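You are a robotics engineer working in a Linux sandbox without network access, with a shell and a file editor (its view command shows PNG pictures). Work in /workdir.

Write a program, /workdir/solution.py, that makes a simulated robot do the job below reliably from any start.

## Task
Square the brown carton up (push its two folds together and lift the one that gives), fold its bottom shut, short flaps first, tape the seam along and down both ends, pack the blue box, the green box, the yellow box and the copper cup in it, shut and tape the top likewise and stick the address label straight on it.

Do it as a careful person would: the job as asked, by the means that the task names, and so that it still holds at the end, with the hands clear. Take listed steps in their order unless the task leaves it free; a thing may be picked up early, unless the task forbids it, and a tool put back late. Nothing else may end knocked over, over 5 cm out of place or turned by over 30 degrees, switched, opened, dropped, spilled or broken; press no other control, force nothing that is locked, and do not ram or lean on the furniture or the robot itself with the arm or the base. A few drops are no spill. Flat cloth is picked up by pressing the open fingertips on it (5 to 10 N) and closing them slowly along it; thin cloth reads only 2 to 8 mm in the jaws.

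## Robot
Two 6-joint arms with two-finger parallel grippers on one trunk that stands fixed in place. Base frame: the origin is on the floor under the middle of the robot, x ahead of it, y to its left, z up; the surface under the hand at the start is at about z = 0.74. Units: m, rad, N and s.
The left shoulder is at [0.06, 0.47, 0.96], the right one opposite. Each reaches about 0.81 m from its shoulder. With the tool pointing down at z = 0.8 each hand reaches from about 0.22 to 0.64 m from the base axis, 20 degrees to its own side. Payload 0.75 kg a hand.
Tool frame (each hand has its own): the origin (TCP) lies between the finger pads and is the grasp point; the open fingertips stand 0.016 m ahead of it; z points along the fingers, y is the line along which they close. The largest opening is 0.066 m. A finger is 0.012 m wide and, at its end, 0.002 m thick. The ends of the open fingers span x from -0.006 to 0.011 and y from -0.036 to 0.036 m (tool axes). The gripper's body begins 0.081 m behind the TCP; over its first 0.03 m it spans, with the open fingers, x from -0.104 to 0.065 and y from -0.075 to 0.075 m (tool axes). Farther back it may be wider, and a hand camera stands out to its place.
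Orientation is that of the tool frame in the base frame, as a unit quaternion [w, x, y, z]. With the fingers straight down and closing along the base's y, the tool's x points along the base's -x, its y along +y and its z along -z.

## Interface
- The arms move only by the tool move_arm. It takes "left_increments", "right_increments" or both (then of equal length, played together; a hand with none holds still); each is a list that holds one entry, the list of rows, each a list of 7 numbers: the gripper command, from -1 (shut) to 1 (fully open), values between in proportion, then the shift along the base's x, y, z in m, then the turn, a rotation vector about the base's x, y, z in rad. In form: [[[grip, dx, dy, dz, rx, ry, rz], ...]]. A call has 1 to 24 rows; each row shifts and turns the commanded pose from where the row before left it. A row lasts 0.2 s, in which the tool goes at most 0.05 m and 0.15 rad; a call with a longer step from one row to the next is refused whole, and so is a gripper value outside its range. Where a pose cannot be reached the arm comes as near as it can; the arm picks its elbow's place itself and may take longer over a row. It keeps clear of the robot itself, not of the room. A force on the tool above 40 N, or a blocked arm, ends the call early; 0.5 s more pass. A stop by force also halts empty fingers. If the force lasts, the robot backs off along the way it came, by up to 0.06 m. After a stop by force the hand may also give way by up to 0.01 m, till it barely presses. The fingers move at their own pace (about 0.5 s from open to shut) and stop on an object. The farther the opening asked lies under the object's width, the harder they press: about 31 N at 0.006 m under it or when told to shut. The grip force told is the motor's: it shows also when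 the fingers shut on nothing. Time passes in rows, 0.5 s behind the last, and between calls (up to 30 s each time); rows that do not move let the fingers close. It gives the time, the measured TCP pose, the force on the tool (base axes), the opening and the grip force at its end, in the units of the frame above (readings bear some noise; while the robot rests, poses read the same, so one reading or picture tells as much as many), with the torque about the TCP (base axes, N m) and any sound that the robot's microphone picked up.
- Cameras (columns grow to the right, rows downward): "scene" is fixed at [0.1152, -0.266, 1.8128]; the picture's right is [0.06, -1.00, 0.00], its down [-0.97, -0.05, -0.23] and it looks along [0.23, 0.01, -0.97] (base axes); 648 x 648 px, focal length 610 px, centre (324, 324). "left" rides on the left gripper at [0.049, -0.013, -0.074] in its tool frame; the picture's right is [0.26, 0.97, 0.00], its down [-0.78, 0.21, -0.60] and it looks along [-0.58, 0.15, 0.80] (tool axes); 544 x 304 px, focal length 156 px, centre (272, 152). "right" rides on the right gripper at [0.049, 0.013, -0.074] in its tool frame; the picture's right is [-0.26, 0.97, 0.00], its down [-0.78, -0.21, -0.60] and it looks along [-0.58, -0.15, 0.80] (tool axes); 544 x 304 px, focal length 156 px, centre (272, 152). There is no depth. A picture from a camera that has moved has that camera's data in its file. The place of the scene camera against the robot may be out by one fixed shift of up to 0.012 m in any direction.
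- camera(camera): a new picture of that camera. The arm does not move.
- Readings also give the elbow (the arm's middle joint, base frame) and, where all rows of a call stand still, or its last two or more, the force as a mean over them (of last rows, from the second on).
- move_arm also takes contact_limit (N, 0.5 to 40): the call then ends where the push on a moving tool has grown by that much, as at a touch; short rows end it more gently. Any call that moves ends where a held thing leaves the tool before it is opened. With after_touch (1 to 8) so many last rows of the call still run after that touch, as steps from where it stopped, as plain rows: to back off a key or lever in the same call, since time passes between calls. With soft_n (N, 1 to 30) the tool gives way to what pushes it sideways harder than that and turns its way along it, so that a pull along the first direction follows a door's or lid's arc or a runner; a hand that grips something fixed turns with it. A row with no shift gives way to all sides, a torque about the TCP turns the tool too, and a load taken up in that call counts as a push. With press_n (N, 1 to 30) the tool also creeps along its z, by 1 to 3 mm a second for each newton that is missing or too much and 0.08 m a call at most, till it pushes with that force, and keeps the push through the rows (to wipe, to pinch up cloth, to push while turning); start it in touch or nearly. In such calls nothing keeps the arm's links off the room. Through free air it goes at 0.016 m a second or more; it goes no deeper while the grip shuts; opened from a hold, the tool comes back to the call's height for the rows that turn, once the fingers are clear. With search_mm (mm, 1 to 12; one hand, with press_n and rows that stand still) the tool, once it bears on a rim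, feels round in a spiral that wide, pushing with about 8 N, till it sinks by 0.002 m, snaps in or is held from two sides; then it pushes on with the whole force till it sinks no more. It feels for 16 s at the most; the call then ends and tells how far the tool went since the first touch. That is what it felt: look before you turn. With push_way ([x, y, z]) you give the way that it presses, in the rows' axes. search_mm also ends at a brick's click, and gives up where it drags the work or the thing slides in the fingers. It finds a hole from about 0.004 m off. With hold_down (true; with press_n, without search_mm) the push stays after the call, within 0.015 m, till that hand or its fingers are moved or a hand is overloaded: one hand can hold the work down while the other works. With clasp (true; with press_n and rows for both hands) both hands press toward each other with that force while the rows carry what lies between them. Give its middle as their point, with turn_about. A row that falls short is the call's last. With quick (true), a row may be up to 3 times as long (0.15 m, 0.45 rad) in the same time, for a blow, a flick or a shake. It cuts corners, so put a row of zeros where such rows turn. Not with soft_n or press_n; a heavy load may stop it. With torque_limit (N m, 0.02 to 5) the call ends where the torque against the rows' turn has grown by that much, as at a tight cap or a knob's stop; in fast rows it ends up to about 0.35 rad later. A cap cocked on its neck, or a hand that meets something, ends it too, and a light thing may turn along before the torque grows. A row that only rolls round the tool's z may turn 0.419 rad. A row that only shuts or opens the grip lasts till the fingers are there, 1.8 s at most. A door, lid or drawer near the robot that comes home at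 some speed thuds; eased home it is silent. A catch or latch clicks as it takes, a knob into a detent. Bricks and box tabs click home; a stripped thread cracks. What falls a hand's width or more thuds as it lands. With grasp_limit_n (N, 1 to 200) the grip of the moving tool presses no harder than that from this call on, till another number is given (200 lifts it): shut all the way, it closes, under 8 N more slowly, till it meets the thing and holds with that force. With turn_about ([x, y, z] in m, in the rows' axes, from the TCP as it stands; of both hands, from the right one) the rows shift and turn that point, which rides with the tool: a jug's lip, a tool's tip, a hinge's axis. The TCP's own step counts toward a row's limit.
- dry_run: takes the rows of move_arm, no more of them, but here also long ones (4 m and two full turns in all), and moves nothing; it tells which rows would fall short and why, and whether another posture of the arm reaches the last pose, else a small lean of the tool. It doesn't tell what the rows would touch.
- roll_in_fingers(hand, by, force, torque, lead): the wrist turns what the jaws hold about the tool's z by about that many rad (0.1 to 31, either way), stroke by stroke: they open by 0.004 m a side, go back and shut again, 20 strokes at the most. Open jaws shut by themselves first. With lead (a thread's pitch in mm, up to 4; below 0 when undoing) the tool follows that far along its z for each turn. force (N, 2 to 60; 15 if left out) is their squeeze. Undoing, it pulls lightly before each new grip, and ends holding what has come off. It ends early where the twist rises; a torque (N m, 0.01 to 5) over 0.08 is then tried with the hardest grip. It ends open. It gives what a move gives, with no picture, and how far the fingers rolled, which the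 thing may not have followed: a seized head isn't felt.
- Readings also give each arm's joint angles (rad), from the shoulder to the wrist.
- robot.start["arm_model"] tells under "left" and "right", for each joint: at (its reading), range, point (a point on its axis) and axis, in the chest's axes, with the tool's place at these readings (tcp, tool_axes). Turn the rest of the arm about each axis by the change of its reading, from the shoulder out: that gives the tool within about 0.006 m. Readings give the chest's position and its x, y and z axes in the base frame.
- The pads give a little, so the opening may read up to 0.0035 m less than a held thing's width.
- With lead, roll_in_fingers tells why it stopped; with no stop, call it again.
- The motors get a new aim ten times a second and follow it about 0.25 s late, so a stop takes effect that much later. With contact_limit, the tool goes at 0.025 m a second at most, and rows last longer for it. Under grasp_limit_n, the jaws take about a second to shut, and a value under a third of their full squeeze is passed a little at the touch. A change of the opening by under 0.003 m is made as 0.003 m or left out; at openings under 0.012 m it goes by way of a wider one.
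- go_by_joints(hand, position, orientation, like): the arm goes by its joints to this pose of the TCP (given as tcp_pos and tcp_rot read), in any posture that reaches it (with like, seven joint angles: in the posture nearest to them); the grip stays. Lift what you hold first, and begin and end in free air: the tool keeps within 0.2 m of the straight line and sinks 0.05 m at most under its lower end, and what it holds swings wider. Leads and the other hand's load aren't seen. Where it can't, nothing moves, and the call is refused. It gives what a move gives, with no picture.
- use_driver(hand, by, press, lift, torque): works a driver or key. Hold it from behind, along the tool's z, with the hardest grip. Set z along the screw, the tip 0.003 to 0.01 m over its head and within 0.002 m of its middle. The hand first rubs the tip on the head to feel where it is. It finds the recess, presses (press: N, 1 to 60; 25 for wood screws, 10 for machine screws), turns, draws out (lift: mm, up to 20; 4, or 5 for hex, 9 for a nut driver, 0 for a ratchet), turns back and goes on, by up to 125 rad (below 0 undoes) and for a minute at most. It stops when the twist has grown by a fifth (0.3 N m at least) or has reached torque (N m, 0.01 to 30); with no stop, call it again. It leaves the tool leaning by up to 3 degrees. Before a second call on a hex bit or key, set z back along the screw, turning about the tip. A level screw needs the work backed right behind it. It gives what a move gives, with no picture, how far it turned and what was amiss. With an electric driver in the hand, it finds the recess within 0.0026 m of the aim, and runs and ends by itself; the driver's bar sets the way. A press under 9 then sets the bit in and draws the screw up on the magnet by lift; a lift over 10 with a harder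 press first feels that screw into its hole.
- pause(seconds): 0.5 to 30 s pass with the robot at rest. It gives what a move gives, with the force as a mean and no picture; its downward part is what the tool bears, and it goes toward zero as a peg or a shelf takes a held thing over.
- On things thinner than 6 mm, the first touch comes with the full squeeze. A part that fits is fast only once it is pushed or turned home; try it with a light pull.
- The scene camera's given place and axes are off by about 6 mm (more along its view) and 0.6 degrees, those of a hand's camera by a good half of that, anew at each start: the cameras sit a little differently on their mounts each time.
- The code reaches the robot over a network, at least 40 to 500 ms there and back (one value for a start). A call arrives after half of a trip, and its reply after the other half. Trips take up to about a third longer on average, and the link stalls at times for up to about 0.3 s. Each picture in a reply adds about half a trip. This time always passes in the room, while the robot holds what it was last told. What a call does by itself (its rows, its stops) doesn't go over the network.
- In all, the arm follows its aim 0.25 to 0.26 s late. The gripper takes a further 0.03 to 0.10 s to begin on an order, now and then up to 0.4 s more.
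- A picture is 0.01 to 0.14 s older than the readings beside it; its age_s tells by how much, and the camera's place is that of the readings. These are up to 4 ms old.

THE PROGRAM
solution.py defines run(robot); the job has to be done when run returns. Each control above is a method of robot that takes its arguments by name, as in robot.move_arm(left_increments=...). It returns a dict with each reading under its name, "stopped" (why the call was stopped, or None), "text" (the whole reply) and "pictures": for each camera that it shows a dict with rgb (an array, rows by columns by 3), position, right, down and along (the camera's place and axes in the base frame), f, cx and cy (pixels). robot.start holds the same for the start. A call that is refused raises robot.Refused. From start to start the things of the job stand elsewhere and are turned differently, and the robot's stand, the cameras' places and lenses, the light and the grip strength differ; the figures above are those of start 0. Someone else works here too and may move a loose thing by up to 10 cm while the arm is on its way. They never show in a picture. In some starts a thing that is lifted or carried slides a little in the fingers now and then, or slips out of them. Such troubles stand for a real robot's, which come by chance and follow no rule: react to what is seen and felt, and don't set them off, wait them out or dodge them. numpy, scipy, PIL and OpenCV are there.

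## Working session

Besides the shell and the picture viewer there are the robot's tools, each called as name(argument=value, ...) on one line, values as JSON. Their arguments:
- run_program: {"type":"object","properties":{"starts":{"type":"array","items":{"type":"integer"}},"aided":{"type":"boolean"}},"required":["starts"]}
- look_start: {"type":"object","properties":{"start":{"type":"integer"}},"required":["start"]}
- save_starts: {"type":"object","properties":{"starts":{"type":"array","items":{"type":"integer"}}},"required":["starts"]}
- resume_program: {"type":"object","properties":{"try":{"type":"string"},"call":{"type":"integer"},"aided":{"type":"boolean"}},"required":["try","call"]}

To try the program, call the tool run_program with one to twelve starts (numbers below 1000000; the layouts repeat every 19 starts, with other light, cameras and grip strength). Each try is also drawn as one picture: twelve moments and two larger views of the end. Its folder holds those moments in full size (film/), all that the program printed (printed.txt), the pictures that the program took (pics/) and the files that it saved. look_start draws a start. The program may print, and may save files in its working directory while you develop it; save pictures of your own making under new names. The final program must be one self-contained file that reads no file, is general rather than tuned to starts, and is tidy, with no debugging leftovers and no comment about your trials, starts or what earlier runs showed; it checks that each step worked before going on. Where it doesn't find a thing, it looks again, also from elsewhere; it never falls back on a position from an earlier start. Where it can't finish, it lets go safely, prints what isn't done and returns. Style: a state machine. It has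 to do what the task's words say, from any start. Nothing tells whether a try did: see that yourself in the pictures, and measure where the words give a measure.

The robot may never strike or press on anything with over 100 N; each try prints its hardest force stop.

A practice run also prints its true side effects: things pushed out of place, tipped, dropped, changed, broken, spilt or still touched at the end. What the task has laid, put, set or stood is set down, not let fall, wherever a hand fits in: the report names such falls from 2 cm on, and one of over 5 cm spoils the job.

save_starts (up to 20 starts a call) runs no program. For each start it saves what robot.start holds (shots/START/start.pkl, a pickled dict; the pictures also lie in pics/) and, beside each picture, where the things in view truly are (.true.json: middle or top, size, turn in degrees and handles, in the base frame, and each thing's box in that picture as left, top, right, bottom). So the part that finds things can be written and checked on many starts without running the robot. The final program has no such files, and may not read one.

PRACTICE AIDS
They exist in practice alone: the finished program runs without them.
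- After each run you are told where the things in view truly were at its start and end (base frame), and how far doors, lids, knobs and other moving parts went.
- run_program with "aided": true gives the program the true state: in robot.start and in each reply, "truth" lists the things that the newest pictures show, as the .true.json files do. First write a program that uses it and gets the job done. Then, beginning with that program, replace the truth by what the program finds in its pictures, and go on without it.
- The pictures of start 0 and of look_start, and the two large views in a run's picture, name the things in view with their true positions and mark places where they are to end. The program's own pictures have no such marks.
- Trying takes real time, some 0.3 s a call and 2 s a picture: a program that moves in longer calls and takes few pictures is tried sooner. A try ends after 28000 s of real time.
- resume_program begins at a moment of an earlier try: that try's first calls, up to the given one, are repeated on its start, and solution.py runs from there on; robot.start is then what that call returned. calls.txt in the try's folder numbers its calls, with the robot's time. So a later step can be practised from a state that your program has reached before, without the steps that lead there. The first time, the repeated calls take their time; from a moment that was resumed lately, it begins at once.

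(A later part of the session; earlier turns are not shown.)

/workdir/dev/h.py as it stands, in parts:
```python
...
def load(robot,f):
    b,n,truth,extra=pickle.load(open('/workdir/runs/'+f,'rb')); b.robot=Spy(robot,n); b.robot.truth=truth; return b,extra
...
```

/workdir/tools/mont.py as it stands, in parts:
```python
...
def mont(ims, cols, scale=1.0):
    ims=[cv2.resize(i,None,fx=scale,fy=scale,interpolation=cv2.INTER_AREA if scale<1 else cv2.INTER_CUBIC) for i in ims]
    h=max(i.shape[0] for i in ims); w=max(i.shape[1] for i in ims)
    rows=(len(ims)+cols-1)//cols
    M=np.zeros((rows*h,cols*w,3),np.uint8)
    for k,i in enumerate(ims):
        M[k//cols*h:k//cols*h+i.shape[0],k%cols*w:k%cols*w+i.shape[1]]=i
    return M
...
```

```bash
cd /workdir; cat dev/vis.py dev/cal1.py dev/cal2.py; cat tools/mont.py tools/crop.py
```

```text
from lib import *
from scipy.ndimage import map_coordinates
def moved(P,x):
    Q=dict(P); R=rv(x[3:6]); Q['position']=P['position']+x[:3]
    for k in('right','down','along'): Q[k]=R@P[k]
    return Q
def brown(rgb):
    f=cv2.GaussianBlur(rgb.astype(np.float32),(0,0),.7)
    return (f[...,0]-f[...,2])/(f.sum(-1)+30)*3, f.max(-1)
def samp(im,uv): return map_coordinates(im,[uv[...,1]-.5,uv[...,0]-.5],order=1,mode='nearest')
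def flat_outline(u,v,LF,step=.008):
    """points on the flat carton's outline with outward normals (top and bottom edge both given)"""
    zt=lambda s:.0068+.035*min(s,.15); zb=lambda s:max(0,s-.22)*.035
    segs=[((0,-.05),(0,.05),-u),((.37,-.05),(.37,.05),u)]
    for g in(-1,1):
        segs+=[((.003,g*.05),(.003,g*.125),-u),((.367,g*.05),(.367,g*.125),u),((.003,g*.125),(.367,g*.125),g*v)]
    T,B,N=[],[],[]
    for a,c,n in segs:
        a,c=V(*a),V(*c); k=int(np.linalg.norm(c-a)/step)
        for i in range(k):
            s,w=a+(c-a)*(i+.5)/k; q=LF+u*s+v*w
            T.append(q+Z*zt(s)); B.append(q+Z*zb(s)); N.append(n)
    return np.array(T),np.array(B),np.array(N)
def find_edges(P,F,pts,nrm,R):
    B,M=F; z=(pts-P['position'])@P['along']
    uv=project(P,pts); t=project(P,pts+np.cross(Z,nrm)*.002)-uv; t/=np.linalg.norm(t,axis=1,keepdims=True)
    n=np.stack([t[:,1],-t[:,0]],1); n*=np.sign(((project(P,pts+nrm*.002)-uv)*n).sum(1))[:,None]
    s=np.arange(-R-3,R+3.01,.5); g=uv[:,None]+n[:,None]*s[None,:,None]
    b=samp(B,g); m=samp(M,g); H,W=B.shape
    ins=(g[...,0]>1)&(g[...,0]<W-1)&(g[...,1]>1)&(g[...,1]<H-1)&(m>70)
    d=b[:,4:-8]-b[:,8:-4]; ok=ins[:,:-12]&ins[:,12:]&ins[:,6:-6]&(b[:,:-12]>.3)&(b[:,12:]<.25)
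    d=np.where(ok,d,0); k=d.argmax(1); i=np.arange(len(k)); good=(d[i,k]>.1)&(z>.03)
    kk=np.clip(k,1,d.shape[1]-2); a,c,e=d[i,kk-1],d[i,kk],d[i,kk+1]; off=np.clip((a-e)/(2*(a-2*c+e)-1e-9),-1,1)*.5
    return uv+n*(s[6:-6][k]+off)[:,None],n,good
import glob,sys
from vis import *
from scipy.optimize import least_squares
out=[]
for S in (6,8,12):
  fs=sorted(glob.glob(f'/workdir/runs/006_start{S}/p_*.pkl')); D=[pickle.load(open(f,'rb')) for f in fs]
  T={t['name']:t for d in D for t in d['truth']}
  c=T['brown carton']; C=V(*c['centre']); C[2]=.74
  K=V(*T['brown carton back wall']['centre']); u=K-C; u[2]=0; u=unit(unit(u)+hdir(rad(c['yaw']))); v=np.cross(Z,u); LF=C-u*.11
  Tp,Bt,N=flat_outline(u,v,LF)
  for f,d in zip(fs,D):
    P=d['P']; F=brown(P['rgb']); x=np.zeros(6)
    pts=np.where((((P['position']-Tp)*N).sum(1)>0)[:,None],Bt,Tp)
    for R in(20,14,8,4,3):
        e,n,g=find_edges(moved(P,x),F,pts,N,R)
        if g.sum()<10: break
        r=least_squares(lambda x:np.r_[((project(moved(P,x),pts[g])-e[g])*n[g]).sum(1),x[:3]/.02,x[3:]/.15],x,loss='soft_l1',f_scale=R/6); x=r.x
    if g.sum()<45: continue
    cov=np.linalg.inv(r.jac.T@r.jac); sd=np.sqrt(np.diag(cov))*.5
    h='left' if '_l' in f else 'right'; Rt=d['pose'][h][1]
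    dT=x[:3]+(rv(x[3:])-np.eye(3))@(d['pose'][h][0]-P['position'])
    print(S,f[-7:-4],g.sum(),f'rms{np.sqrt((r.fun**2).mean()):.2f} sd{sd[:3].max()*1000:.1f} dcam',mm(x[:3]),'dTCP',mm(dT),'rotB',np.degrees(x[3:]).round(1),'rotT',np.degrees(Rt.T@x[3:]).round(1))
    out.append(dict(S=S,h=h,x=x,J=r.jac,q=d['q'][h],pose=d['pose'][h],cam=P['position']))
pickle.dump(out,open('/workdir/dev/cal1.pkl','wb'))
from vis import *
from scipy.optimize import least_squares
D=[d for d in pickle.load(open('cal1.pkl','rb')) if np.abs(d['x'][:3]).max()<.025]
def axes(h,q):
    s=SG[h]; R1=rot(Z,s*q[0]); R2=R1@rot(Y,q[1]); e=SH[h]+R2@V(.0596,0,.3); R3=R2@rot(Y,q[2]); w=e+R3@V(0,0,.3)
    R4=R3@rot(Z,s*q[3]); R5=R4@rot(Y,q[4])
    return [(SH[h],s*Z),(SH[h],R1[:,1]),(e,R1[:,1]),(w,s*R3[:,2]),(w,R4[:,1]),(w,s*R5[:,2])],e,w,R5[:,2]
def grav(h,q):
    A,e,w,z=axes(h,q); M=[((SH[h]+e)/2,.8,1),((e+w)/2,.7,2),(w+.08*z,.9,5)]
    return np.array([sum(np.cross(c-p,-Z*9.8*m)@a for c,m,k in M if k>=j) for j,(p,a) in enumerate(A)])
keys=sorted({(d['S'],d['h']) for d in D})
for d in D:
    A=axes(d['h'],d['q'])[0]; d['Jq']=np.array([np.r_[np.cross(a,d['cam']-p),a] for p,a in A]).T; d['g']=grav(d['h'],d['q'])
    p,R=d['pose']; pf,Rf,_,_=fk(d['h'],d['q']); d['fk']=(p-pf,rotvec(R@Rf.T))
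print('fk diff',np.abs([d['fk'][0] for d in D]).max(0),np.abs([d['fk'][1] for d in D]).max(0))
def run(useg,useb=0):
    def res(x,full=False):
        r=[];o=[]
        for d in D:
            k=keys.index((d['S'],d['h'])); y=x[12*k:12*k+12]; R=d['pose'][1]; S=[6,8,12].index(d['S']); cp=x[84+3*S:87+3*S]
            m=d['Jq']@(y[:6]+useg*x[72:78]*d['g']+useb*x[78:84]*np.tanh(d['g']/.1))+np.r_[R@y[6:9],R@y[9:]]
            m=m+np.r_[V(cp[0],cp[1],0)+np.cross(Z*cp[2],d['cam']-V(.38,-.15,.74)),Z*cp[2]]
            L=np.linalg.cholesky(d['J'].T@d['J']).T; r.append(L@(m-d['x'])); o.append(m-d['x'])
        if full: return np.array(r),np.array(o)
        return np.r_[np.concatenate(r),x[:72]/np.tile([.05]*6+[.002]*3+[.005]*3,6),x[72:84]/.05,x[84:]/np.tile([.0005,.0005,.005],3)]
    s=least_squares(res,np.zeros(93),loss='soft_l1'); r,o=res(s.x,True)
    print('g',useg,'b',useb,'cost',s.cost.round(1),'median chi',np.median(np.linalg.norm(r,axis=1)).round(2),'med abs pos',mm(np.median(np.abs(o[:,:3]),0)),'rot',np.degrees(np.median(np.abs(o[:,3:]),0)).round(2))
    for i,k in enumerate(keys): print(' ',k,np.degrees(s.x[12*i:12*i+6]).round(1),mm(s.x[12*i+6:12*i+9]),np.degrees(s.x[12*i+9:12*i+12]).round(1))
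    print('  compl deg/Nm',np.degrees(s.x[72:78]).round(2),'backlash',np.degrees(s.x[78:84]).round(2))
run(0);run(1);run(1,1)
import sys, pickle, numpy as np, cv2
from PIL import Image
def mont(ims, cols, scale=1.0):
    ims=[cv2.resize(i,None,fx=scale,fy=scale,interpolation=cv2.INTER_AREA if scale<1 else cv2.INTER_CUBIC) for i in ims]
    h=max(i.shape[0] for i in ims); w=max(i.shape[1] for i in ims)
    rows=(len(ims)+cols-1)//cols
    M=np.zeros((rows*h,cols*w,3),np.uint8)
    for k,i in enumerate(ims):
        M[k//cols*h:k//cols*h+i.shape[0],k%cols*w:k%cols*w+i.shape[1]]=i
    return M
if __name__=='__main__':
    out=sys.argv[1]; cols=int(sys.argv[2]); sc=float(sys.argv[3])
    ims=[np.array(Image.open(f).convert('RGB')) for f in sys.argv[4:]]
    Image.fromarray(mont(ims,cols,sc)).save(out)
import sys, numpy as np, cv2
sys.path.insert(0,'/workdir/tools')
from mont import mont
from PIL import Image
# crop.py out cols size  file:cx,cy,half ...
out=sys.argv[1]; cols=int(sys.argv[2]); size=int(sys.argv[3]); ims=[]
for a in sys.argv[4:]:
    f,c=a.split(':'); cx,cy,hf=map(int,c.split(','))
    im=Image.open(f).convert('RGB').crop((cx-hf,cy-hf,cx+hf,cy+hf))
    im=np.array(im.resize((size,size),Image.LANCZOS)); im=(255*(im/255.)**.8).astype(np.uint8); ims.append(im)
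Image.fromarray(mont(ims,cols)).save(out)
```

```bash
cd /workdir; cat runs/079_start9/solution.py; python3 - <<'E'
import pickle,numpy as np,sys
sys.path.insert(0,'tools'); from mont import mont
from PIL import Image
ims=[]
for s in (9,21,30):
    d=pickle.load(open(f'runs/079_start{s}/data.pkl','rb')); ims.append(d['D'][0]['P']['rgb'])
    if s==9:
        print({k:(v if k!='rgb' else v.shape) for k,v in d['D'][0]['P'].items()})
        print({k:(v if k!='rgb' else v.shape) for k,v in d['D'][1]['P'].items()})
        for k,t in d['truth'].items(): print(k,{a:b for a,b in t.items() if a not in('name','box')})
Image.fromarray(mont(ims,3,0.8)).save('view/a.png')
E
```

```text
import sys; sys.path.insert(0,'/workdir/dev')
from h import *
def run(robot):
    b=Body(Spy(robot)); L,R=b.arms; D=[]; HOME=vec(-.6,-.6,1.9,0,1.84,0)
    def rec(cam):
        r=b.call('camera',camera=cam); D.append(dict(cam=cam,P=r['pictures'][cam],q={a.side:a.read_joints for a in b.arms},T={a.side:a.read_pose for a in b.arms},w={a.side:a.width for a in b.arms},F={a.side:a.force for a in b.arms}))
    env=Solids(FURNITURE+[(pose((.5,0,.74)),(.5,.8,.09)),(pose((.75,-.2,.87),turn(Y*.3)),(.14,.3,.2))])
    for a in b.arms: b.travel(a,HOME,env)
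    rec('scene'); Tt=b.robot.truth; t=Tt['brown carton']; C=vec(*t['centre'])+heading(rad(t['yaw']))*.075
    I=np.mean([Tt[n]['centre'] for n in ITEMS if n in Tt],0); rng=np.random.default_rng(int(C[0]*1e4))
    for a,tg in((R,C),(L,(C+heading(rad(t['yaw']))*-.13+I)/2)):
        k=0; b.grip(a,.066)
        while k<12:
            az=bearing(tg-a.shoulder)+rng.uniform(-1.6,1.6); tilt=rng.uniform(0,1.05); Rm=leaning(heading(az),tilt)@turn(Z*rng.uniform(-1.7,1.7)*(k%2))
            T=pose(tg+flat(rng.normal(0,.03,3))-Rm[:,2]*rng.uniform(.13,.2)/math.cos(tilt),Rm); ch=a.choose(T[None,None],np.zeros(1),env)
            if not ch or ch.score<.6: continue
            try: b.travel(a,ch.joints[0],env)
            except Setback as e: log(e); continue
            b.play({a:np.tile(a.aim,(2,1,1))}); rec(a.side); k+=1
            if k==6: b.grip(a,.04)
        if a is R:
            for p in((.33,-.5,.98),(.3,-.62,.98)):
                b.grip(a,.066); b.travel(a,a.inverse(pose(p,leaning(X,0)),False)[0],env); rec('right')
        b.travel(a,HOME,env)
    pickle.dump(dict(D=D,truth=b.robot.truth),open('data.pkl','wb'))
{'position': array([0.097 , 0.4066, 1.547 ]), 'right': array([-0.9345, -0.3559,  0.    ]), 'down': array([-0.3026,  0.7946, -0.5264]), 'along': array([ 0.1874, -0.4919, -0.8502]), 'f': 771.9, 'cx': 324.0, 'cy': 324.0, 'age_s': 0.052, 'rgb': (648, 648, 3)}
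{'position': array([ 0.2693, -0.4111,  0.9513]), 'right': array([-0.8843,  0.4401,  0.1561]), 'down': array([0.2625, 0.1919, 0.9456]), 'along': array([ 0.3862,  0.8772, -0.2852]), 'f': 156.1, 'cx': 272.0, 'cy': 152.0, 'age_s': 0.033, 'rgb': (304, 544, 3)}
brown carton {'centre': [0.333, -0.102, 0.742], 'size': [0.22, 0.101, 0.004], 'yaw': -105.0, 'tilt': 0, 'foot_top_z': [0.74, 0.743]}
blue box {'centre': [0.419, 0.099, 0.756], 'size': [0.105, 0.042, 0.032], 'yaw': 110.0, 'tilt': 0, 'foot_top_z': [0.74, 0.772]}
brown carton inside {'top': [0.29, -0.091, 0.818], 'size': [0.208, 0.138], 'yaw': -105.0}
green box {'centre': [0.287, 0.105, 0.754], 'size': [0.07, 0.052, 0.028], 'yaw': -121.0, 'tilt': 0, 'foot_top_z': [0.74, 0.768]}
yellow box {'centre': [0.427, 0.227, 0.752], 'size': [0.06, 0.036, 0.024], 'yaw': 97.0, 'tilt': 0, 'foot_top_z': [0.74, 0.764]}
copper cup {'centre': [0.311, 0.212, 0.761], 'size': [0.052, 0.051, 0.042], 'yaw': -137.0, 'tilt': 0, 'foot_top_z': [0.74, 0.782]}
address label {'centre': [0.541, 0.191, 0.815], 'size': [0.076, 0.114, 0.0], 'yaw': -101.0, 'tilt': 0, 'foot_top_z': [0.814, 0.816]}
label feeder {'centre': [0.566, 0.186, 0.777], 'size': [0.12, 0.118, 0.075], 'yaw': -101.0, 'tilt': 0, 'foot_top_z': [0.74, 0.815]}
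brown carton left bottom flap {'centre': [0.26, -0.047, 0.748], 'handles': [[0.225, -0.062, 0.749]], 'moves': 'turns', 'axis': [-0.25, -0.97, 0.03], 'pivot': [0.297, -0.056, 0.748], 'now': 0.0, 'shut_open': [90.0, 0.0]}
brown carton left wall {'centre': [0.342, -0.068, 0.748], 'moves': 'turns', 'axis': [-0.97, 0.25, 0.0], 'pivot': [0.323, -0.141, 0.749], 'now': 2.0, 'shut_open': [90.0, 0.0]}
brown carton front bottom flap {'centre': [0.247, -0.08, 0.742], 'handles': [[0.227, -0.038, 0.742]], 'moves': 'turns', 'axis': [0.25, 0.97, 0.0], 'pivot': [0.284, -0.089, 0.742], 'now': 0.0, 'shut_open': [90.0, 0.0]}
brown carton back bottom flap {'centre': [0.209, -0.225, 0.751], 'handles': [[0.172, -0.252, 0.751]], 'moves': 'turns', 'axis': [-0.25, -0.97, 0.0], 'pivot': [0.246, -0.234, 0.751], 'now': 0.0, 'shut_open': [90.0, 0.0]}
brown carton left top flap {'centre': [0.424, -0.09, 0.748], 'handles': [[0.453, -0.097, 0.748]], 'moves': 'turns', 'axis': [0.25, 0.97, -0.03], 'pivot': [0.387, -0.08, 0.748], 'now': 0.0, 'shut_open': [90.0, 0.0]}
brown carton back wall {'centre': [0.295, -0.247, 0.751], 'moves': 'turns', 'axis': [-0.97, 0.25, 0.0], 'pivot': [0.267, -0.354, 0.749], 'now': 178.0, 'shut_open': [90.0, 0.0]}
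brown carton front top flap {'centre': [0.419, -0.125, 0.742], 'handles': [[0.448, -0.132, 0.742]], 'moves': 'turns', 'axis': [-0.25, -0.97, 0.0], 'pivot': [0.382, -0.115, 0.742], 'now': 0.0, 'shut_open': [90.0, 0.0]}
brown carton back top flap {'centre': [0.381, -0.27, 0.751], 'handles': [[0.41, -0.277, 0.751]], 'moves': 'turns', 'axis': [0.25, 0.97, 0.0], 'pivot': [0.344, -0.26, 0.751], 'now': 0.0, 'shut_open': [90.0, 0.0]}
leaflet {'centre': [0.622, -0.2, 0.873], 'size': [0.42, 0.193, 0.265], 'yaw': -91.0, 'tilt': 0, 'foot_top_z': [0.74, 1.005]}
red tape gun {'centre': [0.369, -0.511, 0.769], 'size': [0.307, 0.125, 0.058], 'yaw': 7.0, 'tilt': 0, 'foot_top_z': [0.74, 0.798], 'handles': [[0.278, -0.54, 0.769]]}
brown carton right bottom flap {'centre': [0.204, -0.26, 0.744], 'handles': [[0.181, -0.229, 0.744]], 'moves': 'turns', 'axis': [0.25, 0.97, -0.03], 'pivot': [0.241, -0.269, 0.744], 'now': -0.0, 'shut_open': [90.0, 0.0]}
brown carton right top flap {'centre': [0.369, -0.303, 0.744], 'handles': [[0.397, -0.31, 0.744]], 'moves': 'turns', 'axis': [-0.25, -0.97, 0.03], 'pivot': [0.332, -0.293, 0.744], 'now': -0.0, 'shut_open': [90.0, 0.0]}
brown carton right wall {'centre': [0.286, -0.281, 0.744], 'moves': 'turns', 'axis': [-0.97, 0.25, 0.0], 'pivot': [0.305, -0.209, 0.743], 'now': 2.0, 'shut_open': [90.0, 0.0]}
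```

View /workdir/view/a.png

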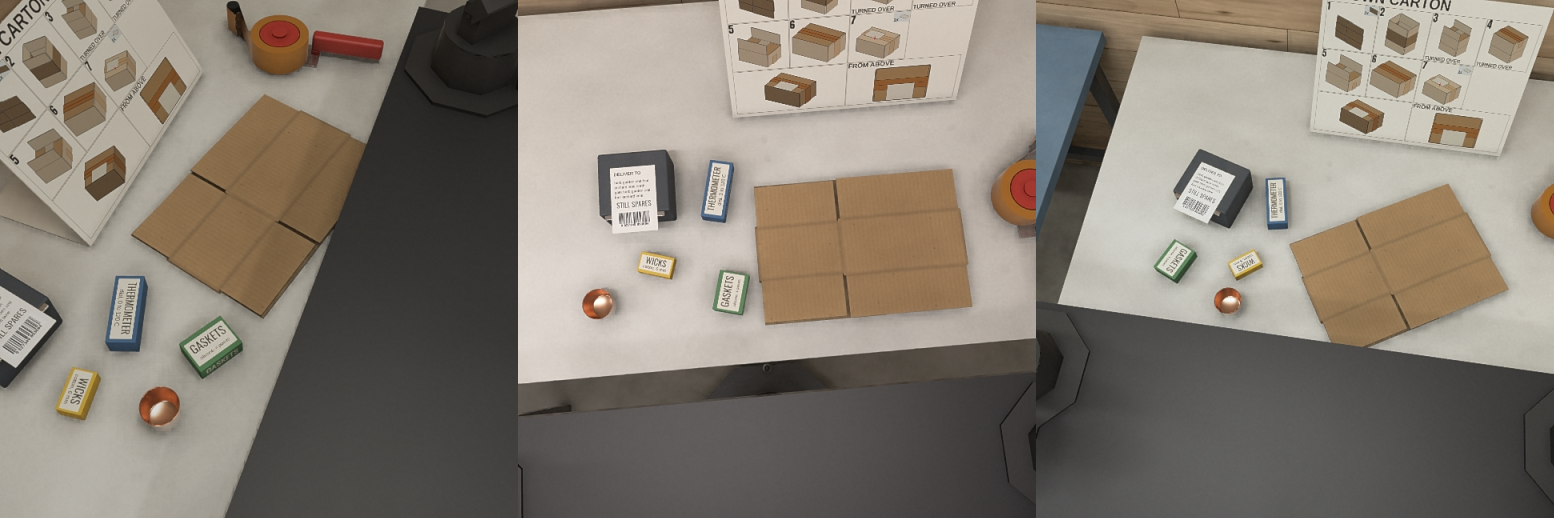

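```bash
cd /workdir; cat > /tmp/s.py <<'E'
import pickle,numpy as np,json,cv2,sys,glob
sys.path.insert(0,'/workdir/dev'); from job import *
from PIL import Image
np.set_printoptions(precision=2,suppress=True,linewidth=200)
def proj(P,p):
    d=p-P['position']; z=d@P['along']; return np.stack([P['cx']+P['f']*(d@P['right'])/z,P['cy']+P['f']*(d@P['down'])/z],-1)-.5
def samp(P,im,p):
    u=proj(P,p).astype(np.float32).reshape(1,-1,2); return cv2.remap(im,u[...,0],u[...,1],cv2.INTER_LINEAR,borderValue=0)[0]
tiles=[]
for s in range(19):
    d=pickle.load(open(f'shots/{s}/start.pkl','rb')); P=d['pictures']['scene']; im=P['rgb'].astype(np.float32)
    gx,gy=np.meshgrid(np.arange(.25,.55,.005),np.arange(-.5,.35,.005)); g=np.stack([gx,gy,gx*0+.74],-1).reshape(-1,3)
    c=samp(P,im,g); m=c.min(1); w=np.median(c[m>=np.quantile(m,.7)],0)
    box=np.array([(x,y,z) for x in(.22,.52) for y in(-.39,.05) for z in(.74,.92)]); u=proj(P,box)
    print(s,P['position'],round(P['f']),'mm/px %.2f'%(np.linalg.norm(P['position']-vec(.36,-.2,.74))/P['f']*1000),'white',w.round(),'out',max(0,-u.min(),u.max()-648).__round__())
    gx,gy=np.meshgrid(np.arange(.75,.1,-.004),np.arange(.5,-.8,-.004),indexing='ij'); g=np.stack([gx,gy,gx*0+.74],-1)
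    u=proj(P,g).astype(np.float32); t=cv2.remap(im,u[...,0],u[...,1],cv2.INTER_LINEAR)/w*200; tiles.append(t.clip(0,255).astype(np.uint8))
sys.path.insert(0,'tools'); from mont import mont
Image.fromarray(mont(tiles,4,1.2)).save('view/a.png')
E
python3 /tmp/s.py
```

```text
0 [ 0.12 -0.27  1.81] 610 mm/px 1.81 white [195. 198. 193.] out 0
1 [0.27 0.07 1.75] 549 mm/px 1.92 white [209. 195. 180.] out 0
2 [0.25 0.08 1.77] 625 mm/px 1.71 white [205. 200. 176.] out 0
3 [ 0.09 -0.3   1.7 ] 623 mm/px 1.61 white [218. 211. 202.] out 0
4 [ 0.1  -0.09  1.73] 578 mm/px 1.79 white [209. 202. 189.] out 0
5 [-0.02 -0.06  2.09] 890 mm/px 1.58 white [217. 215. 211.] out 0
6 [0.05 0.16 1.71] 697 mm/px 1.55 white [183. 197. 199.] out 22
7 [0.08 0.03 2.13] 852 mm/px 1.68 white [205. 200. 191.] out 0
8 [-0.01 -0.05  1.72] 723 mm/px 1.47 white [209. 194. 177.] out 0
9 [0.1  0.41 1.55] 772 mm/px 1.35 white [166. 161. 150.] out 8
10 [ 0.01 -0.15  1.72] 787 mm/px 1.33 white [170. 161. 149.] out 0
11 [-0.09 -0.17  2.04] 788 mm/px 1.75 white [163. 161. 150.] out 0
12 [ 0.18 -0.22  1.72] 654 mm/px 1.52 white [240. 233. 218.] out 0
13 [0.03 0.02 2.1 ] 890 mm/px 1.60 white [216. 206. 182.] out 0
14 [ 0.05 -0.09  1.79] 756 mm/px 1.46 white [190. 183. 173.] out 0
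15 [0.11 0.21 1.7 ] 616 mm/px 1.74 white [208. 201. 193.] out 0
16 [-0.03  0.11  2.27] 890 mm/px 1.81 white [217. 207. 197.] out 0
17 [ 0.18 -0.07  1.76] 697 mm/px 1.50 white [201. 196. 184.] out 0
18 [0.18 0.08 1.82] 571 mm/px 1.98 white [172. 174. 173.] out 0
```

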